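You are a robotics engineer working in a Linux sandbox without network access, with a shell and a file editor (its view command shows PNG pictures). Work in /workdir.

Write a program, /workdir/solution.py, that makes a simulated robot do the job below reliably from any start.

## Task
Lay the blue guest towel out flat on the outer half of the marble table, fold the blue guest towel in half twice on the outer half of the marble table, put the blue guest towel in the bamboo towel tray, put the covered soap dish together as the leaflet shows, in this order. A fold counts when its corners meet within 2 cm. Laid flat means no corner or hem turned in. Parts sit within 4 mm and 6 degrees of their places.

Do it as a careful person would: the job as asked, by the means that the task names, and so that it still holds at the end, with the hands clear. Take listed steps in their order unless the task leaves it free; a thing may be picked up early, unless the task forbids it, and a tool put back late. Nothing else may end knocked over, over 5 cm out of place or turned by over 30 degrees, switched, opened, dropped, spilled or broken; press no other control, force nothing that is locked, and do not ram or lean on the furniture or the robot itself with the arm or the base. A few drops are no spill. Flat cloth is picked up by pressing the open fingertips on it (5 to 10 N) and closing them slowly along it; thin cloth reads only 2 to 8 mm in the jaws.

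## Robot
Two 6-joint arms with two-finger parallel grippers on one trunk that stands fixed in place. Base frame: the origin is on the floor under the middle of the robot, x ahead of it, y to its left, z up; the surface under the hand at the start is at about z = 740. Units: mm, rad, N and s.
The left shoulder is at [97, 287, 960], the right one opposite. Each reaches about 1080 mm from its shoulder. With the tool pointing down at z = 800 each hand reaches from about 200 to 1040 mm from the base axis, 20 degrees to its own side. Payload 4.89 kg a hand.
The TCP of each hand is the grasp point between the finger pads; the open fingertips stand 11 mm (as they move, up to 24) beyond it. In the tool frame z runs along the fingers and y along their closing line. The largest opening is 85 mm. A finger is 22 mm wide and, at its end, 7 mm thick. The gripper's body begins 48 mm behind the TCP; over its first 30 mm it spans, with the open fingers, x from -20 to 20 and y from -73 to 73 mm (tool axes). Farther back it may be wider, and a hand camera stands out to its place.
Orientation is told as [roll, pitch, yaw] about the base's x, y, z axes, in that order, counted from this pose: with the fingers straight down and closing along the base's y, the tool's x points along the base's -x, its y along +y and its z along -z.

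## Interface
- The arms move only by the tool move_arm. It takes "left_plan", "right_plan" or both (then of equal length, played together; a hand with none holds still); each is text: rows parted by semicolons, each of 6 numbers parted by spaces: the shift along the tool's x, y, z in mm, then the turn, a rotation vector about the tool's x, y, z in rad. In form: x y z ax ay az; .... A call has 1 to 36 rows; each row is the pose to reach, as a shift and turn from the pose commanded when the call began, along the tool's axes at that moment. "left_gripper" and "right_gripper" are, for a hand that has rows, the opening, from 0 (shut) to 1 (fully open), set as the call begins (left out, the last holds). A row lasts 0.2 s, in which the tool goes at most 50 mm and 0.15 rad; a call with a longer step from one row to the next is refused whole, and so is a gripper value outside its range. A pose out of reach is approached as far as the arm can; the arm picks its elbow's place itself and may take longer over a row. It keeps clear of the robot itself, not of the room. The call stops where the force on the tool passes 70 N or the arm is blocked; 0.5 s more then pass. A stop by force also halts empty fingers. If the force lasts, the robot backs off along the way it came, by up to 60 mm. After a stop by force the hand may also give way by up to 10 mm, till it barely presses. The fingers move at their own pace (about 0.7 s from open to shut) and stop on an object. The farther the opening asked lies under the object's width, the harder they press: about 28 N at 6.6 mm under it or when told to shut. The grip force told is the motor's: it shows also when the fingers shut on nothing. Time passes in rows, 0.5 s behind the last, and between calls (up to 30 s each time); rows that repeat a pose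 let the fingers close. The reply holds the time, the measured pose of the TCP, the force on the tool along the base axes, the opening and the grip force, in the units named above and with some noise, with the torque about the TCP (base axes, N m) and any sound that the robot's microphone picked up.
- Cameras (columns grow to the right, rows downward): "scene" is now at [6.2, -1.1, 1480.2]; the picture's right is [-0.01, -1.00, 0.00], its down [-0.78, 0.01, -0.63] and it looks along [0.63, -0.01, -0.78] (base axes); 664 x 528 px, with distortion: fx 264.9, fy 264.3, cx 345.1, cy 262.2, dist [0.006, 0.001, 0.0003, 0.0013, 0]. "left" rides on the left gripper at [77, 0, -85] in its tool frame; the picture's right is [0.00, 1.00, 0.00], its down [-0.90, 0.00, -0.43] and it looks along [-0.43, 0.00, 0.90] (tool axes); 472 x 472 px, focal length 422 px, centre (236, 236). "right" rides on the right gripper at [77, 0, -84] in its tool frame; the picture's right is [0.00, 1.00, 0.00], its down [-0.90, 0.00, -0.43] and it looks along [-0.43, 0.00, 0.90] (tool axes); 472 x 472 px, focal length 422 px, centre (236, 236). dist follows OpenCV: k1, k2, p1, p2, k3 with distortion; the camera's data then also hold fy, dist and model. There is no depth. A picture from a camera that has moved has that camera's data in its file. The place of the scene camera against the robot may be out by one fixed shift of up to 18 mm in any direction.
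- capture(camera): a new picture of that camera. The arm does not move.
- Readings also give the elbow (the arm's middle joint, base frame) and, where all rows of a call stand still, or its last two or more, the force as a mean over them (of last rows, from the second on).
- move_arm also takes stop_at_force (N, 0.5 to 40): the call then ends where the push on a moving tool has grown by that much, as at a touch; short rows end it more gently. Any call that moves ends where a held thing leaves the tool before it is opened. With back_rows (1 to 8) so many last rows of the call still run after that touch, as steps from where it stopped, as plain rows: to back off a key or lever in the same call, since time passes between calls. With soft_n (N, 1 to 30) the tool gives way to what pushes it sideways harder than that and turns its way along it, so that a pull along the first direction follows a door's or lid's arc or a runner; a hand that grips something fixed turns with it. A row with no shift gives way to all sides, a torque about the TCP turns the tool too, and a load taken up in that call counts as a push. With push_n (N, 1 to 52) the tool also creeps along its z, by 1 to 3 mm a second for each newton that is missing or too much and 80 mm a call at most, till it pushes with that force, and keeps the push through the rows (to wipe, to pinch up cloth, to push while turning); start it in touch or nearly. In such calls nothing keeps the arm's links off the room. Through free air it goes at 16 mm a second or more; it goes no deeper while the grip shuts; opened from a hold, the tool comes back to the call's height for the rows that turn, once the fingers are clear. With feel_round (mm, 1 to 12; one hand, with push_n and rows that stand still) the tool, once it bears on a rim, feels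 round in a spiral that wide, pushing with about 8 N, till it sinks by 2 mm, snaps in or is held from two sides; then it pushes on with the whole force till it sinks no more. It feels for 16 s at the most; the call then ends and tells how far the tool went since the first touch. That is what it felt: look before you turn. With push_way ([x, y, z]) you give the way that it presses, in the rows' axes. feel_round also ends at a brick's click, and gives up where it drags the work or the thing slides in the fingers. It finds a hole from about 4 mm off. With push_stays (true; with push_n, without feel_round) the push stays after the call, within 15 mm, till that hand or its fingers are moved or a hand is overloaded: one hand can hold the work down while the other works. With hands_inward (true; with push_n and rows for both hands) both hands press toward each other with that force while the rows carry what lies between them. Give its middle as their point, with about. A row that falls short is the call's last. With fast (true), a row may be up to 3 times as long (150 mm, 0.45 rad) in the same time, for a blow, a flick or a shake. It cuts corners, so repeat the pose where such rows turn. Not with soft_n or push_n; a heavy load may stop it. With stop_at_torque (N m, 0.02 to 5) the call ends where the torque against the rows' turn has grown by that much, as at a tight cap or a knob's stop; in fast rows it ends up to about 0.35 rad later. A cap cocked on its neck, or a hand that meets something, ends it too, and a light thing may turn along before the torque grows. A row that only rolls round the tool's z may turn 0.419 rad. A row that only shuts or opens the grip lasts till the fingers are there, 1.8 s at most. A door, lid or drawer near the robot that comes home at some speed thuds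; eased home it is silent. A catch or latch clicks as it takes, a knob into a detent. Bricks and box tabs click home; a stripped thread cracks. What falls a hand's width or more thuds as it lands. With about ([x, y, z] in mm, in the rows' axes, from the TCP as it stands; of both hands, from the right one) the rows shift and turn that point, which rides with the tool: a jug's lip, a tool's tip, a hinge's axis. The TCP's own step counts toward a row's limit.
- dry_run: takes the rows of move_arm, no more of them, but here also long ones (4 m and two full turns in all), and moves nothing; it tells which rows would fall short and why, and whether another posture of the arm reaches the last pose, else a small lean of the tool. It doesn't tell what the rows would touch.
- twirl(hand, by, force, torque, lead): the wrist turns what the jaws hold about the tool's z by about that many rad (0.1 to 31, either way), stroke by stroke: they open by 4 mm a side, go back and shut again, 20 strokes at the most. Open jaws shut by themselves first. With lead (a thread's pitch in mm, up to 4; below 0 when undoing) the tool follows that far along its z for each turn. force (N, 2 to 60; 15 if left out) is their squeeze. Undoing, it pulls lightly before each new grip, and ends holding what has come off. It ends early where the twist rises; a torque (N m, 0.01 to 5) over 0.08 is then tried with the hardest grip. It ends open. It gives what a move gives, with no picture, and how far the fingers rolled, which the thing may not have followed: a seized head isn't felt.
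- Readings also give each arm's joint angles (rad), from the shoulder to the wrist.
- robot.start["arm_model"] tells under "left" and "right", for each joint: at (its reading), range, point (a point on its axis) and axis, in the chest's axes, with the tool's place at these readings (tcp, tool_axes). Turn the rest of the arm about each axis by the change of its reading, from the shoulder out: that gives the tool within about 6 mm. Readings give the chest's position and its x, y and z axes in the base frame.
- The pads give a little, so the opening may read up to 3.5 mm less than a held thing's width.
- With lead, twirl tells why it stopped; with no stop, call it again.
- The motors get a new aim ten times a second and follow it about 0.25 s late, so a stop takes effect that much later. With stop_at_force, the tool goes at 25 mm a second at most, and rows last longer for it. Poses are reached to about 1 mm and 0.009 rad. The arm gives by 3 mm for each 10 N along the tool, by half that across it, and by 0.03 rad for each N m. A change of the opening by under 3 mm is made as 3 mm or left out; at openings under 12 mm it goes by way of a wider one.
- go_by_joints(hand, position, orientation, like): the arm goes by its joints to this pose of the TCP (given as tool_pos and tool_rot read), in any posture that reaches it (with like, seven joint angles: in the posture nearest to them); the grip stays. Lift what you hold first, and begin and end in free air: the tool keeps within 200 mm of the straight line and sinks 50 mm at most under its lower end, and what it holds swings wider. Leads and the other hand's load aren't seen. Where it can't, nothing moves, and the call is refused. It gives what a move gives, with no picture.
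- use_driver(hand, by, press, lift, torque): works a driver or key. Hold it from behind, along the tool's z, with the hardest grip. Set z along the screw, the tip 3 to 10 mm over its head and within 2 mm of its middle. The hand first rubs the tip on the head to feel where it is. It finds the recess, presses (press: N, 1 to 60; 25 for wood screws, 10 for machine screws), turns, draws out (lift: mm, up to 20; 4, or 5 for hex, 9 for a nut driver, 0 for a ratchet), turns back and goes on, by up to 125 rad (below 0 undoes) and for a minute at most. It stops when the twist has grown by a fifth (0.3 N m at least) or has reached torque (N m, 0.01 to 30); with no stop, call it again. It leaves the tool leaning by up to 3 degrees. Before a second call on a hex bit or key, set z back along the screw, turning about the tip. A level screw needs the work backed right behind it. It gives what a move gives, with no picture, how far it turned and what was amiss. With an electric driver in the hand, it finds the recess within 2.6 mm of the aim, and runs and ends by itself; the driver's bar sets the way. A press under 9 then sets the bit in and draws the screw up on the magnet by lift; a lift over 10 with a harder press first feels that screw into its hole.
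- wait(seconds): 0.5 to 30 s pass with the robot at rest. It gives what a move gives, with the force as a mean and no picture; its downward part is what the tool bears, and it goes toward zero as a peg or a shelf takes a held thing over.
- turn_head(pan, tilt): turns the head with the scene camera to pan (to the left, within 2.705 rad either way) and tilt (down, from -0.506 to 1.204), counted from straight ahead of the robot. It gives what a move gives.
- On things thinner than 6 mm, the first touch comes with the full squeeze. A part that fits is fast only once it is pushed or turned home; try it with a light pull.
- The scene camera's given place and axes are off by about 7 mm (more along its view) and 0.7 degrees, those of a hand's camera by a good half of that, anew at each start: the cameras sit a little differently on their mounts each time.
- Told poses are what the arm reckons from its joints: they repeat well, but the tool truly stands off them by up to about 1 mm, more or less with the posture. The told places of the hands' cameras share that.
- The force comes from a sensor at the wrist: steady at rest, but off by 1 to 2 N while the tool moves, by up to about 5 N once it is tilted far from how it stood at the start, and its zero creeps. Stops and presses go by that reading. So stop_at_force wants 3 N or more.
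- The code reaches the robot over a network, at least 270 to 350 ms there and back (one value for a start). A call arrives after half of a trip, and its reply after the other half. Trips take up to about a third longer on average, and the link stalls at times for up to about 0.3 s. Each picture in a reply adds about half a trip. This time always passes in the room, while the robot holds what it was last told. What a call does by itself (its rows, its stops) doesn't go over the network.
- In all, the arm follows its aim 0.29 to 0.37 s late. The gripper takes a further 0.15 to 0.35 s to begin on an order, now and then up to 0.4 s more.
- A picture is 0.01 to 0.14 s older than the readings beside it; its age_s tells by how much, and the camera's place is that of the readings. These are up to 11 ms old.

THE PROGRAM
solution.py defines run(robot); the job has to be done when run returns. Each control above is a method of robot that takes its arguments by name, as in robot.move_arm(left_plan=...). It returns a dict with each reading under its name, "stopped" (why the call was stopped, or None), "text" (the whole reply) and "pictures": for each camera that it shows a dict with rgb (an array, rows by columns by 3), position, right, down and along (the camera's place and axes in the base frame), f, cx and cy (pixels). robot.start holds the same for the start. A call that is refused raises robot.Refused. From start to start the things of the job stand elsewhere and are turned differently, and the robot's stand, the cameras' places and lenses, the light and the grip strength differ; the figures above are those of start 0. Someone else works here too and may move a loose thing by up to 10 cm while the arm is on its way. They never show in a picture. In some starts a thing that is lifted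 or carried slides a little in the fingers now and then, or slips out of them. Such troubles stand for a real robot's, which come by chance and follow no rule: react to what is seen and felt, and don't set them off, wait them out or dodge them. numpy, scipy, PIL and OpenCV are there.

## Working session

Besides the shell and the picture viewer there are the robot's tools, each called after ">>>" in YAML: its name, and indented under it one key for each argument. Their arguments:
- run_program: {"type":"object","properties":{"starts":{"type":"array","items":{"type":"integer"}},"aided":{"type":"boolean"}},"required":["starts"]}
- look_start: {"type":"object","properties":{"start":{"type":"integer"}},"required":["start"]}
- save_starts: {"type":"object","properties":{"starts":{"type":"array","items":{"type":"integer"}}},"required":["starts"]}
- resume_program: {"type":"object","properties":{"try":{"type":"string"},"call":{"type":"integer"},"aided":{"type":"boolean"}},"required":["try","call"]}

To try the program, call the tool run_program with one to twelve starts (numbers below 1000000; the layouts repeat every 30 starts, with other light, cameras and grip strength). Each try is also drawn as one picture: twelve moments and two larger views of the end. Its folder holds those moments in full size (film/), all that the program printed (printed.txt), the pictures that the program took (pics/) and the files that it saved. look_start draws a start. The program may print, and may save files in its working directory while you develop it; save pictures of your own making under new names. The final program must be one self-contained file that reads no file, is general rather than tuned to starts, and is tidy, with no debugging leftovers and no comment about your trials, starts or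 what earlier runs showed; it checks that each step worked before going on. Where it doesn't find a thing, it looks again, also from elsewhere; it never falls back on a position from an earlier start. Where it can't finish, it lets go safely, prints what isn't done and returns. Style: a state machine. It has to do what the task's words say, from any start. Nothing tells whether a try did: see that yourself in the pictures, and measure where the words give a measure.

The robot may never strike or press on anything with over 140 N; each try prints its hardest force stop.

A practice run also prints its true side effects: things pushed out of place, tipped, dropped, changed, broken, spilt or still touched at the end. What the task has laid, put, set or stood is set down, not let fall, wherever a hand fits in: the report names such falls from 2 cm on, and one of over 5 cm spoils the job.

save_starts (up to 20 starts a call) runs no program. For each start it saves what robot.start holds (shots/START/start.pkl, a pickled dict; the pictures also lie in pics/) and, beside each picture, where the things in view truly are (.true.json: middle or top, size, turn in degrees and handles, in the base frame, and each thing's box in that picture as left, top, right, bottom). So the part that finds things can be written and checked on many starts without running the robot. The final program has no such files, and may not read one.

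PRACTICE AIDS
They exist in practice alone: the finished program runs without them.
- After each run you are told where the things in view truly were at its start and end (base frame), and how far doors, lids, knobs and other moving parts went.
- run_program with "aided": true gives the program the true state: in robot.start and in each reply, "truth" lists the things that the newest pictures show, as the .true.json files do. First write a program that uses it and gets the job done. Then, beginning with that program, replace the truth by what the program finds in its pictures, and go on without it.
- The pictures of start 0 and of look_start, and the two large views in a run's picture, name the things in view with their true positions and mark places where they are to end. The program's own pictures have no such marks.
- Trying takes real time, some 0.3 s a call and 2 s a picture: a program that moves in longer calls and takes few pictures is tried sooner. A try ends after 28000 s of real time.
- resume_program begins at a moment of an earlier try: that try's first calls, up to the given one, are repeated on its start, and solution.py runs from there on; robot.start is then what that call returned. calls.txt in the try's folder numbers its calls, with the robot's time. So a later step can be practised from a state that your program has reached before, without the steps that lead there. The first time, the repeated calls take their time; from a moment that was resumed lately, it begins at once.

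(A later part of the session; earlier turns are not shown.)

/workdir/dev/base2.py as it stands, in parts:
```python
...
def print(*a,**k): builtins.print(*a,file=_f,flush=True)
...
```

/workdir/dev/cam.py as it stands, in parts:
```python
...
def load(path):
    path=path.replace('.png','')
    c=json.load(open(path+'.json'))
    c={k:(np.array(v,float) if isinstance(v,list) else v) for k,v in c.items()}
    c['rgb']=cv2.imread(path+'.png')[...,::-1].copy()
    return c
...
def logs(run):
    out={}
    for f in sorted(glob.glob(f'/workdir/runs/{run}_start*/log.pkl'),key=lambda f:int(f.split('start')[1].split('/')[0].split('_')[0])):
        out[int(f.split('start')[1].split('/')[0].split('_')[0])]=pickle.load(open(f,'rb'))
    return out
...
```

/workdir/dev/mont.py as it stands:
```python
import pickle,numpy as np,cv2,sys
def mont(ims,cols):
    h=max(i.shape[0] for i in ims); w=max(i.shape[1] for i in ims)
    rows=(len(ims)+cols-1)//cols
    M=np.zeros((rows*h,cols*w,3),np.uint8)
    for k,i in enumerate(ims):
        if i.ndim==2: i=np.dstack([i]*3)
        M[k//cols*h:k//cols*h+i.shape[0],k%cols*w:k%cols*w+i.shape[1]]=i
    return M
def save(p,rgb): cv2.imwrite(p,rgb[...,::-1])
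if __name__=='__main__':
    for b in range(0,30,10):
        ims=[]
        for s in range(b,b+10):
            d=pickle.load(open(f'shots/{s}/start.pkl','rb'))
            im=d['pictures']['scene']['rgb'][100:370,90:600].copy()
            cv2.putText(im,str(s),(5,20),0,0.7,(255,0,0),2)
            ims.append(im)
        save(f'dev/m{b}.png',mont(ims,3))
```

```bash
cd /workdir && cat > dev/fing.py <<'EOF'
import sys; sys.path.insert(0,'/workdir/dev')
from cam import *
from scipy.spatial.transform import Rotation as Rot
from scipy.optimize import least_squares
from scipy.ndimage import map_coordinates,gaussian_filter
np.set_printoptions(precision=2,suppress=True,linewidth=200)
a=np.radians(25.5)
CP=np.array([77,0,-85.]); CA=np.array([[0,1,0],[-np.cos(a),0,-np.sin(a)],[-np.sin(a),0,np.cos(a)]])
def proj(P,p):
    q=((P-CP)@CA.T-p[:3])@Rot.from_rotvec(p[3:6]).as_matrix()
    return 236+421.5*q[:,:2]/q[:,2:]
def model(m):
    yin,xf,xn,zt,th,tilt,xe=m
    segs=[]
    for s in (-1,1):
        def Y(y,z): return s*(y+tilt*(z-zt))
        segs+=[((xe,s*(yin+1.8),zt),(xe,s*(yin+th-2),zt),6),((5,s*yin,zt),(-6,s*yin,zt),14),((-xf,Y(yin,zt-5),zt-5),(-xf,Y(yin,zt-26),zt-26),24),((xn,Y(yin+th,zt-2.5),zt-2.5),(xn,Y(yin+th,zt-7),zt-7),5)]
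    P=[];T=[]
    for A,B,n in segs:
        A,B=np.array(A),np.array(B); P+=list(A+(B-A)*np.linspace(0,1,n)[:,None]); T+=[(B-A)/np.linalg.norm(B-A)]*n
    return np.array(P),np.array(T)
def normals(m,p):
    P,T=model(m); uv=proj(P,p); t=proj(P+T,p)-uv; n=t[:,::-1]*[1,-1]; n/=np.linalg.norm(n,axis=1)[:,None]
    c=proj(np.c_[0*P[:,0],np.sign(P[:,1])*46,0*P[:,0]-5],p); n*=np.sign(((uv-c)*n).sum(1))[:,None]
    return uv,n
def search(g,uv,n,r):
    s=np.arange(-r-1,r+1.01,.5); q=uv[:,None]+n[:,None]*s[None,:,None]-.5
    v=map_coordinates(g,[q[...,1],q[...,0]],order=1,mode='nearest'); d=v[:,3:-1]-v[:,1:-3]; s=s[2:-2]
    k=np.clip(d.argmax(1),1,len(s)-2); i=np.arange(len(k)); a,b,c=d[i,k-1],d[i,k],d[i,k+1]
    off=s[k]+.5*np.clip(.5*(a-c)/np.minimum(a-2*b+c,-1e-6),-1,1)
    return uv+n*off[:,None],(b>8)&(uv>1).all(1)&(uv<470).all(1)
def fit(rgb,m):
    g=gaussian_filter(rgb.mean(2),.6); p=np.zeros(6)
    for r in (18,10,4,2):
        uv,n=normals(m,p); q,ok=search(g,uv,n,r); P=model(m)[0]
        f=lambda p:np.r_[((proj(P,p)-q)*n).sum(1)[ok]/.3,p[:3]/4,p[3:]/.008]
        p=least_squares(f,p,loss='cauchy',f_scale=r,x_scale=[1,1,1,.005,.005,.005]).x
    return p,(q,n,ok),np.median(abs(((proj(P,p)-q)*n).sum(1)[ok]))
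if __name__=='__main__':
    ims=[]
    for s in range(30):
        d=pickle.load(open(f'/workdir/shots/{s}/start.pkl','rb'))
        ims+=[d['pictures'][h]['rgb'] for h in ('left','right')]
    m=np.array([42.5,11,11,11,7,0,10.])
    for it in range(4):
        F=[fit(im,m) for im in ims]; Ps=np.array([f[0] for f in F]); good=[i for i,f in enumerate(F) if f[2]<np.percentile([f[2] for f in F],85)]
        print('mean',Ps[good].mean(0)*[1,1,1,57.3,57.3,57.3],'sd',Ps[good].std(0)*[1,1,1,57.3,57.3,57.3],'res',np.median([f[2] for f in F]))
        def f(x):
            P=model(x[:7])[0]; ps=x[7:].reshape(-1,6); r=[]
            for i,p in zip(good,ps):
                q,n,ok=F[i][1]; r.append(((proj(P,p)-q)*n).sum(1)*ok/.3); r.append(p/[2.5,2.5,2.5,.005,.005,.005])
            return np.concatenate(r)
        from scipy.sparse import lil_matrix
        k=len(model(m)[0])+6; S=lil_matrix((k*len(good),7+6*len(good)))
        S[:,:7]=1
        for j in range(len(good)): S[j*k:(j+1)*k,7+6*j:13+6*j]=1
        x=least_squares(f,np.r_[m,Ps[good].ravel()],loss='soft_l1',jac_sparsity=S,x_scale=np.r_[1,1,1,1,1,.02,1,[1,1,1,.005,.005,.005]*len(good)],max_nfev=40).x; m=x[:7]; print(np.round(m,3).tolist())
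    print(np.c_[Ps*[1,1,1,57.3,57.3,57.3],[f[2] for f in F]][:16])
    D=logs('007')
    for s in (1,25,8):
        for e in D[s]:
            if e['cam']=='left': p,_,r=fit(e['pic']['rgb'],m); print(s,e['tag'][:10].ljust(10),p*[1,1,1,57.3,57.3,57.3],round(r,2))
EOF
time python dev/fing.py
```

```text
mean [ 0.13  2.94 -0.29  1.72 -0.1  -0.04] sd [2.25 2.8  4.7  1.5  0.73 0.88] res 0.3585914198661518
[38.32, 1.839, 17.033, 0.715, 6.46, -0.002, 15.986]
mean [-0.22 -0.16 -0.16  0.    0.02 -0.08] sd [2.38 1.55 3.9  0.32 0.57 1.13] res 0.14742450122593403
[17.003, -42.385, 51.072, -44.236, 2.574, 0.014, 49.216]
mean [ 0.02  0.44  0.27  1.47 -0.04  0.01] sd [0.97 0.84 1.88 0.6  0.4  0.72] res 0.11090865940363229
[15.729, -44.469, 52.36, -43.535, 2.473, 0.001, 47.715]
mean [ 0.3  -0.58  0.99 -0.08 -0.23  0.27] sd [1.17 1.06 1.75 0.28 0.6  1.24] res 0.12588773416409493
[15.484, -44.83, 52.25, -50.813, 2.697, 0.002, 52.246]
[[ 0.89 -1.09  3.82  0.08 -0.52  0.82  0.18]
 [ 1.7  -0.7   2.51  0.23 -0.65  1.11  0.12]
 [-1.91  2.49 -7.06 -5.94  1.68 -3.14  0.41]
 [ 0.35 -1.95  0.59 -0.1  -0.28  0.76  0.16]
 [ 0.55 -1.59 -0.48 -0.25 -0.49 -0.03  0.15]
 [-0.15  0.91  0.24 -0.24 -0.5  -0.19  0.13]
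 [ 0.93 -0.3   0.82  0.05 -0.35  0.56  0.11]
 [-0.55  1.17 -1.52 -0.82  0.13  0.34  0.15]
 [-0.74 -2.18  0.97 -0.5  -0.03  0.16  0.18]
 [ 1.35 -0.41  1.76  0.24 -0.05  0.3   0.08]
 [ 0.26 -0.88  0.16  0.59 -0.39 -0.09  0.11]
 [-0.61 -2.65  3.14 -0.24  0.29  0.33  0.15]
 [ 0.17 -1.61  0.15  0.18  0.35 -0.28  0.09]
 [-0.84 -0.34 -3.27 -0.38  0.13 -0.45  0.07]
 [-0.2  -0.85 -0.23 -0.44 -0.05 -0.02  0.1 ]
 [-0.41 -0.29  2.16 -0.04  0.35 -0.5   0.16]]
1 over       [ 0.75  0.44  1.38 -0.35 -0.27  0.91] 0.08
1 hover      [ 0.61  0.72  2.38 -0.48 -0.02  0.13] 0.08
1 top        [ 0.41  0.68  2.31 -0.64  0.09 -0.17] 0.09
1 china soap [ 1.67  0.36  3.15 -0.65 -0.63  1.7 ] 0.1
1 bamboo dra [0.71 1.19 2.85 0.06 0.11 0.07] 0.06
1 lavender g [-1.28 -1.61  2.9  -3.66  2.55  0.3 ] 0.09
1 lavender g [ 2.77  0.75  2.72 -0.54 -1.47  2.98] 0.1
1 china soap [-0.05  0.15  0.06 -0.51  0.16  0.57] 0.17
25 over       [ 1.83  3.03 -0.55  2.56 -1.42  0.62] 0.12
25 hover      [ 0.24  1.08 -0.11 -0.21  0.4   0.14] 0.06
25 top        [ 0.5   1.42 -0.31  0.15 -0.06 -0.05] 0.1
25 china soap [ 0.38  1.18 -0.16 -0.18  0.13 -0.06] 0.09
25 bamboo dra [ 0.47  0.89  0.03 -0.47  0.17  0.3 ] 0.08
25 lavender g [ 0.3   1.3  -0.26  0.04  0.28  0.04] 0.09
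25 lavender g [ 0.33  1.21 -0.16 -0.05  0.26  0.11] 0.05
25 china soap [ 0.43  1.16 -0.21 -0.2   0.04 -0.06] 0.05
8 over       [-0.68  0.92  0.05  0.06  0.52 -0.08] 0.12
8 hover      [-0.63  0.91  0.08  0.03  0.44 -0.08] 0.07
8 top        [-0.63  0.9   0.07  0.02  0.47 -0.03] 0.07
8 china soap [-0.68  0.92  0.04  0.04  0.51 -0.06] 0.09
8 bamboo dra [-0.67  0.89  0.08  0.    0.5  -0.06] 0.09
8 lavender g [-0.71  1.06  0.01  0.24  0.55 -0.08] 0.08
8 lavender g [-0.63  0.79  0.12 -0.16  0.44 -0.05] 0.13
8 china soap [-0.52  0.8   0.08 -0.13  0.31 -0.05] 0.09
real	0m10.728s
user	0m10.636s
sys	0m0.280s
```

```bash
cd /workdir && cat > dev/fing2.py <<'EOF'
from fing import *
import fing
ims=[]
for s in range(30):
    d=pickle.load(open(f'/workdir/shots/{s}/start.pkl','rb'))
    ims+=[d['pictures'][h]['rgb'] for h in ('left','right')]
# mean silhouette
M=np.mean([(im.mean(2)<70) for im in ims],0)
o=cv2.resize((M*255).astype(np.uint8)[280:,:130],None,fx=5,fy=5); o=np.dstack([o]*3)
for zt,col in ((11,(255,0,0)),(14,(0,255,0))):
    uv=proj(model([42.5,11,11,zt,7,0,10])[0],np.zeros(6))
    for u,v in uv: cv2.circle(o,(int(u*5),int((v-280)*5)),2,col,-1)
im=ims[7]; o2=cv2.resize((255*(im[280:,:130]/255.)**.5).astype(np.uint8),None,fx=5,fy=5,interpolation=cv2.INTER_CUBIC)
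p,(q,n,ok),r=fit(im,[42.5,11,11,11,7,0,10]); print(p,r)
for u,v in proj(model([42.5,11,11,11,7,0,10])[0],p): cv2.circle(o2,(int(u*5),int((v-280)*5)),2,(255,0,0),-1)
save('/workdir/dev/a.png',np.hstack([o,o2]))
EOF
cd dev && python fing2.py
```

```text
[-1.28  2.58 -0.35 -0.   -0.    0.  ] 0.18555940106050317
```

View /workdir/dev/a.png

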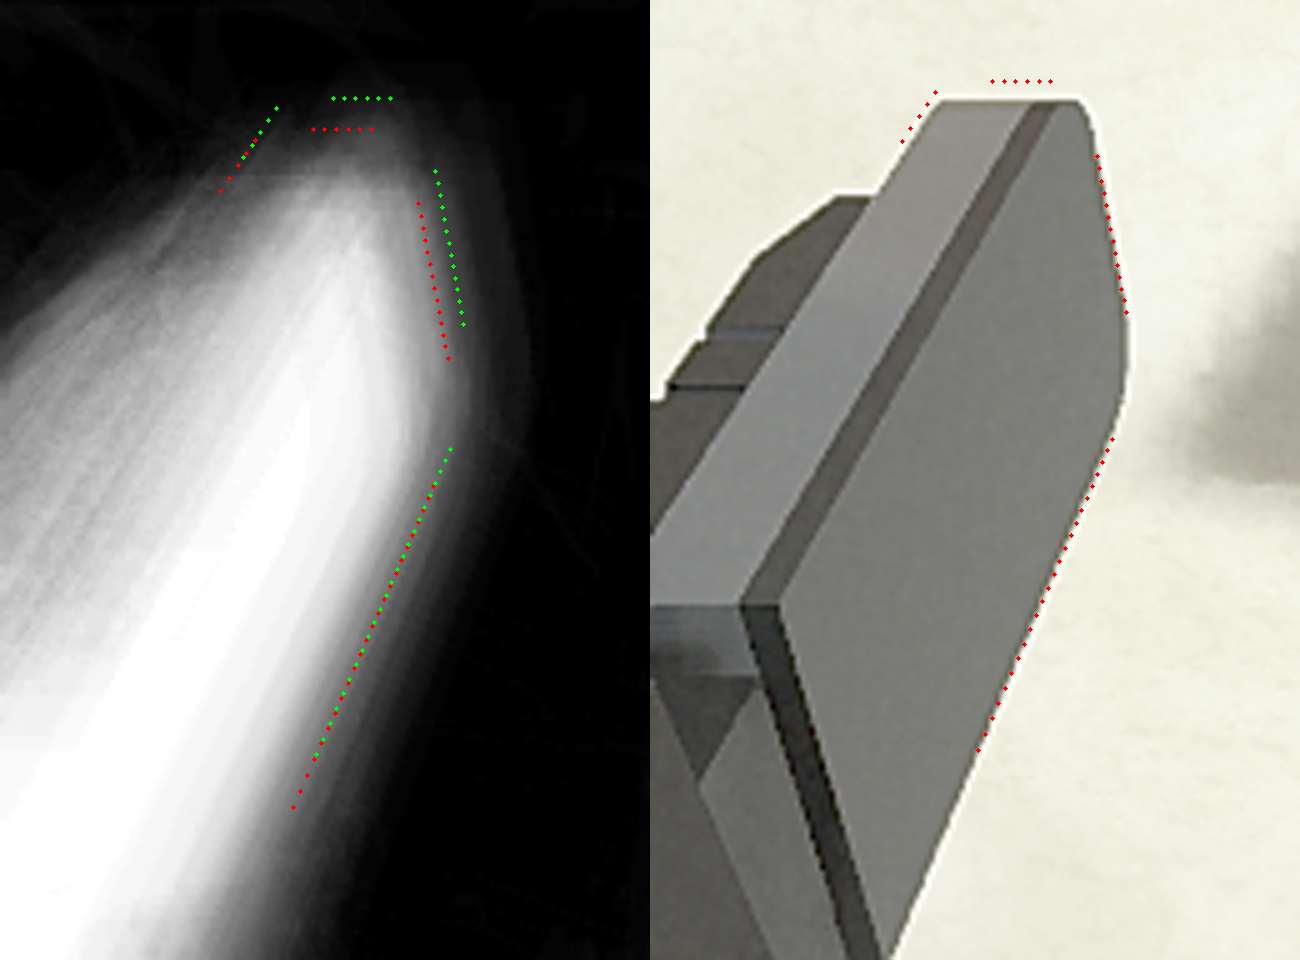

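```bash
cd /workdir; ls -la . dev runs | head -120; cat dev/exp5.py
```

```text
.:
total 44
drwxr-xr-x  7 agent agent  4096 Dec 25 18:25 .
drwxr-xr-x 22 root  root   4096 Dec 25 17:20 ..
drwxr-xr-x  2 agent agent  4096 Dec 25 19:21 dev
drwxr-xr-x  2 agent agent  4096 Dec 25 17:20 pics
drwxr-xr-x 50 agent agent  4096 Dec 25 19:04 runs
drwxr-xr-x 32 agent agent  4096 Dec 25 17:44 shots
-rw-r--r--  1 agent agent 13820 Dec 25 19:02 solution.py
drwxr-xr-x  3 agent agent  4096 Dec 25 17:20 start0

dev:
total 9908
drwxr-xr-x 2 agent agent    4096 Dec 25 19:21 .
drwxr-xr-x 7 agent agent    4096 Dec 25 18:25 ..
-rw-r--r-- 1 agent agent  729699 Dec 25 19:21 a.png
-rw-r--r-- 1 agent agent 2648385 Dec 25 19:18 b.png
-rw-r--r-- 1 agent agent    3932 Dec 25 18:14 base0.py
-rw-r--r-- 1 agent agent    4282 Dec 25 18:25 base1.py
-rw-r--r-- 1 agent agent   10037 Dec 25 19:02 base2.py
-rw-r--r-- 1 agent agent    1492 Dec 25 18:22 cam.py
-rw-r--r-- 1 agent agent    9433 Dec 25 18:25 exp3.py
-rw-r--r-- 1 agent agent   11140 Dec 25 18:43 exp4.py
-rw-r--r-- 1 agent agent   13820 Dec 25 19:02 exp5.py
-rw-r--r-- 1 agent agent    3540 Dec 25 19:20 fing.py
-rw-r--r-- 1 agent agent     831 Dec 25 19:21 fing2.py
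-rw-r--r-- 1 agent agent 2244317 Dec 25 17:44 m0.png
-rw-r--r-- 1 agent agent 2230519 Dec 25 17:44 m10.png
-rw-r--r-- 1 agent agent 2183992 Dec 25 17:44 m20.png
-rw-r--r-- 1 agent agent    2105 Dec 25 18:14 mock.py
-rw-r--r-- 1 agent agent     760 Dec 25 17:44 mont.py
-rw-r--r-- 1 agent agent     455 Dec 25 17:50 show.py

runs:
total 200
drwxr-xr-x 50 agent agent 4096 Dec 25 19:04 .
drwxr-xr-x  7 agent agent 4096 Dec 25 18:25 ..
drwxr-xr-x  4 agent agent 4096 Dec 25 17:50 003_start0
drwxr-xr-x  4 agent agent 4096 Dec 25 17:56 004_start0
drwxr-xr-x  4 agent agent 4096 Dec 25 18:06 005_start0
drwxr-xr-x  4 agent agent 4096 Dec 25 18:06 005_start12
drwxr-xr-x  4 agent agent 4096 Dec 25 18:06 005_start14
drwxr-xr-x  4 agent agent 4096 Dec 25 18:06 005_start25
drwxr-xr-x  4 agent agent 4096 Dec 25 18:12 006_start0
drwxr-xr-x  4 agent agent 4096 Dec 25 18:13 006_start1
drwxr-xr-x  4 agent agent 4096 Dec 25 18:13 006_start10
drwxr-xr-x  4 agent agent 4096 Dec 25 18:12 006_start11
drwxr-xr-x  4 agent agent 4096 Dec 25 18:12 006_start2
drwxr-xr-x  4 agent agent 4096 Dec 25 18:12 006_start3
drwxr-xr-x  4 agent agent 4096 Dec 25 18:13 006_start4
drwxr-xr-x  4 agent agent 4096 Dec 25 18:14 006_start5
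drwxr-xr-x  4 agent agent 4096 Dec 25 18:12 006_start6
drwxr-xr-x  4 agent agent 4096 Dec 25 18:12 006_start7
drwxr-xr-x  4 agent agent 4096 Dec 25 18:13 006_start8
drwxr-xr-x  4 agent agent 4096 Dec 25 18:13 006_start9
drwxr-xr-x  4 agent agent 4096 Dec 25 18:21 007_start1
drwxr-xr-x  4 agent agent 4096 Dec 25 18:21 007_start10
drwxr-xr-x  4 agent agent 4096 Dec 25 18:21 007_start11
drwxr-xr-x  4 agent agent 4096 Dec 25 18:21 007_start13
drwxr-xr-x  4 agent agent 4096 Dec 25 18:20 007_start19
drwxr-xr-x  4 agent agent 4096 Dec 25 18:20 007_start21
drwxr-xr-x  4 agent agent 4096 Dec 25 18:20 007_start24
drwxr-xr-x  4 agent agent 4096 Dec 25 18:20 007_start25
drwxr-xr-x  4 agent agent 4096 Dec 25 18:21 007_start26
drwxr-xr-x  4 agent agent 4096 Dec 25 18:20 007_start3
drwxr-xr-x  4 agent agent 4096 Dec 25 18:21 007_start4
drwxr-xr-x  4 agent agent 4096 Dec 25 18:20 007_start8
drwxr-xr-x  4 agent agent 4096 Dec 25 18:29 008_start0
drwxr-xr-x  4 agent agent 4096 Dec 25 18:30 008_start10
drwxr-xr-x  4 agent agent 4096 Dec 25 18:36 008_start12
drwxr-xr-x  4 agent agent 4096 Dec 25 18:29 008_start14
drwxr-xr-x  4 agent agent 4096 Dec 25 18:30 008_start21
drwxr-xr-x  4 agent agent 4096 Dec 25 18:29 008_start4
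drwxr-xr-x  4 agent agent 4096 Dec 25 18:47 009_start0
drwxr-xr-x  4 agent agent 4096 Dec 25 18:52 009_start10
drwxr-xr-x  4 agent agent 4096 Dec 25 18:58 009_start12
drwxr-xr-x  4 agent agent 4096 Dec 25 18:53 009_start14
drwxr-xr-x  4 agent agent 4096 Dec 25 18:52 009_start21
drwxr-xr-x  4 agent agent 4096 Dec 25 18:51 009_start4
drwxr-xr-x  4 agent agent 4096 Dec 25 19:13 010_start0
drwxr-xr-x  4 agent agent 4096 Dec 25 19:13 010_start10
drwxr-xr-x  4 agent agent 4096 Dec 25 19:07 010_start11
drwxr-xr-x  4 agent agent 4096 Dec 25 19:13 010_start19
drwxr-xr-x  4 agent agent 4096 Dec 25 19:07 010_start21
drwxr-xr-x  4 agent agent 4096 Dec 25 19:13 010_start25
import numpy as np, cv2, time, pickle, builtins
from scipy.spatial.transform import Rotation as Rot
_f=open('log.txt','w')
def print(*a,**k): builtins.print(*a,file=_f,flush=True)
np.set_printoptions(precision=1,suppress=True,linewidth=200)
R0=np.diag([-1.,1.,-1.]); UP=np.array([0,0,1.]); HANDS=('left','right')
def orient(yaw=0.,pitch=0.,roll=0.):
    return Rot.from_euler('xyz',[roll,pitch,yaw]).as_matrix()@R0
def wrap(a,p=2*np.pi): return (a+p/2)%p-p/2
def unit(v): v=np.asarray(v,float); return v/np.linalg.norm(v)
def at(xy,z): return np.array([xy[0],xy[1],z],float)
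LOG=[]
class Rig:
    def __init__(s,robot):
        s.r=robot; s.last=dict(robot.start); s.cmd={}
        for h in HANDS: s.sync(h)
    def pose(s,h):
        r=s.last[h+'_tool_rot']
        return np.array(s.last[h+'_tool_pos'],float),orient(r[2],r[1],r[0])
    def sync(s,h): s.cmd[h]=s.pose(h)
    def rows(s,h,path):
        p0,Q=s.cmd[h]
        return '; '.join(' '.join('%.4f'%v for v in np.r_[Q.T@(p-p0),Rot.from_matrix(Q.T@R).as_rotvec()]) for p,R in path)
    def play(s,paths,grip=None,tag='',**kw):
        a=dict(kw)
        for h,p in paths.items(): a[h+'_plan']=s.rows(h,p)
        for h,g in (grip or {}).items(): a[h+'_gripper']=g/85
        o=s.r.move_arm(**a); s.last.update(o)
        note=o['text'][:o['text'].find('t: ')].strip() if not o['text'].startswith('t: ') else ''
        for h,p in paths.items():
            if o['stopped'] or 'push_n' in kw or note: s.sync(h)
            else: s.cmd[h]=p[-1]
        print('%5.1f'%o['t'],tag,' | '.join('%s %s F%s w%.1f g%.0f'%(h[0],np.array(o[h+'_tool_pos']),np.array(o[h+'_ft_force']),o[h+'_width'],o[h+'_gripper_force']) for h in paths),note[:230])
        return o
    def go(s,*legs,grip=None,step=45.,turn=.14,hold=0,tag='',**kw):
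        hands=[h for h in HANDS if any(h in l for l in legs)]
        cur={h:s.cmd[h] for h in hands}; paths={h:[] for h in hands}
        for leg in legs:
            G={h:(np.array(leg[h][0],float),cur[h][1] if leg[h][1] is None else leg[h][1]) if h in leg else cur[h] for h in hands}
            V={h:Rot.from_matrix(cur[h][1].T@G[h][1]).as_rotvec() for h in hands}
            n=max(1,*[int(np.ceil(max(np.linalg.norm(G[h][0]-cur[h][0])/leg.get('step',step),np.linalg.norm(V[h])/turn))) for h in hands])
            for h in hands:
                p0,Q=cur[h]
                paths[h]+=[(p0+(G[h][0]-p0)*k/n,Q@Rot.from_rotvec(V[h]*k/n).as_matrix()) for k in range(1,n+1)]
            cur=G
        for h in hands: paths[h]+=[cur[h]]*hold
        for k in range(0,len(paths[hands[0]]),36):
            out=s.play({h:p[k:k+36] for h,p in paths.items()},grip,tag,**kw)
            if out['stopped']: break
        return out
    def look(s,c,tag=''):
        s.last.update(s.r.capture(camera=c)); p=s.last['pictures'][c]
        LOG.append(dict(tag=tag,cam=c,pic=p,truth=s.last.get('truth'),pose=None if c=='scene' else s.pose(c),width=None if c=='scene' else s.last[c+'_width']))
        return p
def find(tr,name): return [t for t in tr if t['name']==name]
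def tw(g,tag=''):
    t=find(g.last['truth'],'blue guest towel')
    if t: print('   towel',tag,np.array(t[0]['own_corners']).astype(int).tolist(),'open',t[0]['lies_open'],'top',t[0]['top_z'])
    return (np.array(t[0]['own_corners']),t[0]['lies_open']) if t else (None,0)
def project(c,P):
    d=np.asarray(P,float)-c['position']
    z=d@c['along']; x=d@c['right']/z; y=d@c['down']/z
    if c.get('dist') is not None:
        k1,k2,p1,p2,k3=c['dist']; r=x*x+y*y; s=1+k1*r+k2*r*r+k3*r**3
        x,y=x*s+2*p1*x*y+p2*(r+2*x*x),y*s+p1*(r+2*y*y)+2*p2*x*y
    return np.stack([c['cx']+c['f']*x,c['cy']+c.get('fy',c['f'])*y],-1)
def blue_at(c,P):
    uv=project(c,P).astype(np.float32)-.5
    o=cv2.remap(c['rgb'],uv[...,0],uv[...,1],cv2.INTER_LINEAR).astype(float)
    return o[...,2]>1.25*o[...,0]
def inward(c,p,r=35):
    X,Y=np.meshgrid(np.arange(-r,r+1.),np.arange(-r,r+1.))
    m=blue_at(c,np.stack([X+p[0],Y+p[1],X*0+p[2]],-1))&(X*X+Y*Y<r*r)
    return unit([X[m].mean(),Y[m].mean()])
def grip_R(v,near,tilt=0):
    """closing along v (inward), yaw nearest to `near`; tilt lowers the outer finger"""
    yaw=near+wrap(np.arctan2(v[1],v[0])-np.pi/2-near,np.pi)
    return Rot.from_rotvec(tilt*np.cross(at(v,0),UP)).as_matrix()@orient(yaw)
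SH={'left':np.array([60,420.]),'right':np.array([60,-420.])}
def looks(g,tag,hs=HANDS):
    for h in hs: g.look(h,tag)
    return tw(g,tag)
def lastpic(h): return [e for e in LOG if e['cam']==h][-1]['pic']
def tipl(w): return np.interp(w,[0,30,50,60,70,85],[24,23.5,21,19,16,11])
def lean(R,d,a):
    """wrist leans toward direction d by a"""
    return Rot.from_rotvec(a*np.cross(UP,at(d,0))).as_matrix()@R
def reach(h,tip,R,ext=24):
    """pose with the fingertips at tip, leaning toward the shoulder as far as needed"""
    v=tip[:2]-SH[h]; r=np.sqrt(max(v@v-134**2,1)); a=np.arange(0,1.15,.01); T=242+ext
    ok=np.hypot(r-T*np.sin(a)-100*np.cos(a),tip[2]-960+T*np.cos(a)-100*np.sin(a))<790
    R=lean(R,-unit(v),a[np.argmax(ok)] if ok.any() else a[-1])
    return tip-R[:,2]*ext,R
def pinch(g,T,z,tag,f=7,rows=3,see=True):
    # T: hand -> (centre xy, R, w)
    P={h:at(p,z)-R[:,2]*tipl(w) for h,(p,R,w) in T.items()}
    g.go({h:(P[h]+60*UP,T[h][1]) for h in T},{**{h:(P[h],None) for h in T},'step':30},grip={h:T[h][2] for h in T},tag=tag+' down')
    for k in range(3):
        o=g.play({h:[g.cmd[h]]*rows for h in T},push_n=f,tag='push')
        if min(o[h+'_ft_force'][2] for h in T)>3: break
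    o=g.play({h:[g.cmd[h]]*2 for h in T},{h:0 for h in T},push_n=f,tag='shut')
    if see: looks(g,tag+'shut',list(T))
    return o
def over(g,tx,ty,tag):
    g.go({h:(g.cmd[h][0]+UP*80,None) for h in HANDS},{'left':([tx-110,ty+150,1090],orient(-.6,.15)),'right':([tx-110,ty-150,1090],orient(.6,.15))},tag='over')
    return looks(g,tag)
def dragpath(E,Q,d,L,run,zb,zend,tilt,step):
    # E: hand -> final fingertip xy
    legs=[]
    for s,z,a,st in ((-run,L+40,0,45),(-run,L+12,0,30),(15-run,L-15,0,15),(.2*L,L-30,.2,step),(.55*L,.68*L,.55,step),(.85*L,.33*L,.85,step),(L-8,zend+16,1,step),(L,zend,1,10)):
        leg={'step':st}
        for h in E: leg[h]=reach(h,at(E[h]+d*(s-L),zb+max(z,zend)),lean(Q[h],d,a*tilt))
        legs.append(leg)
    return legs
def letgo(g,hs,w,tag,see=True):
    g.play({h:[g.cmd[h]] for h in hs},{h:w for h in hs},tag='open')
    if see: looks(g,tag,hs)
    g.go({**{h:(g.cmd[h][0]-g.cmd[h][1][:,2]*45,None) for h in hs},'step':15},tag='off')
def err(C): return np.round(C-C[1]).astype(int).tolist()
def cover(c,p,r=40):
    X,Y=np.meshgrid(np.arange(-r,r+1.),np.arange(-r,r+1.)); k=X*X+Y*Y<r*r
    return blue_at(c,np.stack([X+p[0],Y+p[1],X*0+p[2]],-1))[k].mean()
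def outline(c,m,z,r=200):
    X,Y=np.meshgrid(np.arange(-r,r+1.)+m[0],np.arange(-r,r+1.)+m[1])
    k=cv2.morphologyEx(blue_at(c,np.stack([X,Y,X*0+z],-1)).astype(np.uint8),cv2.MORPH_OPEN,np.ones((5,5)))
    n,lab=cv2.connectedComponents(k); k=lab==lab[r,r]
    return np.c_[X[k],Y[k]]
def slide_tray(g,tray,dy):
    p=at(tray[:2]+[0,-147],778)
    g.go({'right':(p+UP*70,orient())},{'right':(p,None),'step':25},grip={'right':30},tag='rim')
    g.play({'right':[g.cmd['right']]},{'right':0},tag='grip')
    g.go({'right':(p+[0,dy,0],None)},step=25,tag='slide')
    g.play({'right':[g.cmd['right']]},{'right':30},tag='open')
    g.go({'right':(p+[0,dy,80],None)})
    return tray+[0,dy,0]
def isflat(C,op):
    S=np.linalg.norm(C-np.roll(C,-1,0),axis=1)
    return op>.96 and min(S[0],S[2])>278 and min(S[1],S[3])>425
def short_lay(g,C,tx,ty,mock,run=60):
    T={}
    for h,k,near,w,d in (('left',3,-.4,52,42),('right',2,1.6,52,42)):
        v=inward(lastpic(h) if not mock else g.r.start['pictures']['scene'],C[k],45); T[h]=(C[k][:2]+v*(d-w/2),grip_R(v,near),w)
    o=pinch(g,T,749,'S',see=False)
    if min(o['left_width'],o['right_width'])<1:
        g.play({h:[g.cmd[h]] for h in HANDS},{h:50 for h in HANDS},tag='open'); return
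    Q={'left':orient(-.78),'right':orient(.78)}
    a,b=g.cmd['left'][0],g.cmd['right'][0]; e=unit((a-b)[:2]); s=min(np.linalg.norm(a-b)/2,115); m=np.array([tx-100,ty+30])
    g.go({**{h:(g.cmd[h][0]+UP*80,None) for h in HANDS},'step':30},{'left':reach('left',at(m+e*s,1150),Q['left']),'right':reach('right',at(m-e*s,1150),Q['right'])},step=40,tag='lift')
    g.go({h:(g.cmd[h][0]+at(e,0)*sg*35,None) for h,sg in (('left',1),('right',-1))},step=5,stop_at_force=3,tag='stretch')
    tip={h:g.pose(h)[0]+g.pose(h)[1][:,2]*24 for h in HANDS}
    half=np.linalg.norm(tip['left']-tip['right'])/2-2; print('span',2*half)
    E={'left':np.array([tx-55+half,ty+198]),'right':np.array([tx-55-half,ty+198])}
    legs=dragpath(E,Q,np.array([0,1.]),425,run,740,9,0,36)
    g.go(*legs[:2],tag='start'); g.look('scene','hang'); tw(g,'hang')
    g.go(*legs[2:],tag='lay')
    letgo(g,HANDS,45,'Sopen',False)
def long_lay(g,C,tx,ty,mock):
    T={}
    for h,k,near,w,d in (('left',3,-.6,50,38),('right',0,.6,50,38)):
        v=inward(lastpic(h) if not mock else g.r.start['pictures']['scene'],C[k],45); T[h]=(C[k][:2]+v*(d-w/2),grip_R(v,near),w)
    o=pinch(g,T,749,'L',see=False)
    if min(o['left_width'],o['right_width'])<1:
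        g.play({h:[g.cmd[h]] for h in HANDS},{h:50 for h in HANDS},tag='open'); return
    Q={'left':orient(-.78),'right':orient(.78)}
    s=min(np.linalg.norm(g.cmd['left'][0]-g.cmd['right'][0])/2,200)-5
    g.go({**{h:(g.cmd[h][0]+UP*80,None) for h in HANDS},'step':30},{'left':([tx-200,ty+s,1085],Q['left']),'right':([tx-200,ty-s,1085],Q['right'])},step=40,tag='lift')
    g.go({'left':([tx-200,ty+225,1085],None),'right':([tx-200,ty-225,1085],None)},step=5,stop_at_force=3,tag='stretch')
    half=np.linalg.norm(g.pose('left')[0]-g.pose('right')[0])/2-1; print('span',2*half)
    E={'left':np.array([tx+72,ty+half]),'right':np.array([tx+72,ty-half])}
    g.go(*dragpath(E,Q,np.array([1.,0]),275,50,740,9,0,32)[1:],tag='lay')
    letgo(g,HANDS,45,'Lopen',False)
def run(robot):
    t0=time.time()
    try: job(robot)
    finally:
        pickle.dump(LOG,open('log.pkl','wb')); print('wall',time.time()-t0)
def job(robot):
    g=Rig(robot); mock=type(robot).__name__=='Mock'
    C,_=tw(g); b=find(g.last['truth'],'soap board')[0]['centre']; tx,ty=b[0]+5,b[1]-355
    var={(613,0):0,(713,0):1,(513,50):2,(613,200):3,(663,100):1,(563,150):2}[(int(tx),int(ty))]; print('variant',var)
    left=min([ty+260]+[t['centre'][1]-30 for t in find(g.last['truth'],'lavender guest soap')]); ty=left-45-222
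    tray=np.array(find(robot.start['truth'],'tray')[0]['top']); dy=left-540-150-tray[1]
    tray=slide_tray(g,tray,dy)
    g.go({'left':([tx-130,ty+190,1100],orient()),'right':([tx-130,ty-100,1100],orient())})
    C,op=looks(g,'first')
    for rnd in range(3):
        free=[cover(lastpic(h),C[k])<.36 for k,h in enumerate(('right','right','left','left'))]; print('free',free)
        if rnd and free[0] and free[3]: long_lay(g,C,tx,ty,mock)
        elif not rnd or free[2] and free[3]: short_lay(g,C,tx,ty,mock)
        elif not mock: return
        C,op=over(g,tx,ty,'flat')
        if isflat(C,op) and C[:,0].min()>tx-228: break
    else:
        if not mock: return
    if mock: C=np.array([[tx+90,ty-220,743],[tx-200,ty-220,743],[tx-200,ty+220,743],[tx+90,ty+220,743]])
    # fold 1
    w,tilt,ins,hem=[(56,0,30,-170),(56,.35,30,-170),(48,.35,45,-130),(56,0,45,-130)][var]
    A=(C[2]+C[3])[:2]/2; B=(C[0]+C[1])[:2]/2; u=unit(A-B); v=np.array([-u[1],u[0]])
    pinch(g,{'left':(A-u*ins,grip_R(v,-1.57),w),'right':(B+u*ins,grip_R(v,1.57),w)},748,'F1',see=False)
    L=128; half=np.linalg.norm(g.pose('left')[0]-g.pose('right')[0])/2+1.5
    E={'left':np.array([tx+hem+L,ty+half]),'right':np.array([tx+hem+L,ty-half])}
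    legs=dragpath(E,{'left':orient(-np.pi/2),'right':orient(np.pi/2)},np.array([1.,0]),L,80,740,14,tilt,20)
    g.go({**{h:(g.cmd[h][0]+UP*(L+25),None) for h in HANDS},'step':25},legs[1],tag='lift'); looks(g,'F1hang',['right'])
    g.go(*legs[2:],tag='lay'); looks(g,'F1end',['right'])
    letgo(g,HANDS,36,'F1open')
    C,op=over(g,tx,ty,'fold1')
    print('fold1 err',C[3]-C[2],C[0]-C[1])
    if mock: C=np.array([[tx-170,ty-220,743],[tx-170,ty-220,743],[tx-170,ty+220,743],[tx-170,ty+220,743]])
    # fold 2
    w,tilt=[(70,0),(70,.5),(60,.5),(80,.3)][var]
    A=(C[2]+C[3])[:2]/2; B=(C[0]+C[1])[:2]/2; u=unit(A-B); n=np.array([u[1],-u[0]])
    M=(A+B)/2+n*72
    g.go({'left':([tx-130,ty+330,950],orient(-1.2)),'right':(at(M,900),grip_R(u,0))})
    pinch(g,{'right':(M,grip_R(u,0),w)},750,'F2',see=False)
    L=198; d=np.array([0,-1.])
    legs=dragpath({'right':np.array([tx-75,ty+60-L])},{'right':orient()},d,L,100,740,20,tilt,22)
    g.go({'right':(g.cmd['right'][0]+UP*(L+25),None),'step':28},legs[1],tag='lift'); looks(g,'F2hang',['right']); g.look('scene','F2hang')
    g.go(*legs[2:],tag='lay'); looks(g,'F2end',['right'])
    letgo(g,['right'],45,'F2open')
    g.go({'right':([tx-130,ty-50,980],orient(0,.2))})
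    C,_=looks(g,'fold2',['right']); print('fold2 err',err(C))
    # carry by the fold
    w,dp,tl=[(60,45,.15),(70,55,.1),(60,48,0),(84,65,.1)][var]
    if mock: F=np.array([tx-75,ty-160.])
    else:
        P=outline(lastpic('right'),[tx-75,ty-50],752); x=P[:,0].mean(); F=np.array([x,P[abs(P[:,0]-x)<15,1].min()]); print('fold at',F)
    pinch(g,{'right':(F-d*(dp-w/2),grip_R(-d,0,tl),w)},754,'C',rows=4)
    L=C[:,1].mean()-F[1]-dp*.6 if not mock else 195
    legs=dragpath({'right':tray[:2]+[0,112-L]},{'right':orient()},d,L,75,746,22,tilt,22)
    p=g.cmd['right'][0]
    g.go({'right':(p+[0,20,60],None),'step':25},{'right':(p+[0,70,L+40],orient()),'step':35},*legs[:2],tag='carry'); looks(g,'Chang',['right'])
    g.go(*legs[2:],tag='lay'); looks(g,'Cend',['right'])
    letgo(g,['right'],45,'Copen')
    g.go({'right':(at(tray+[-50,0,0],980),orient(0,.2))})
    C,_=looks(g,'tray',['right']); print('tray err',err(C))
    slide_tray(g,tray,-dy)
```

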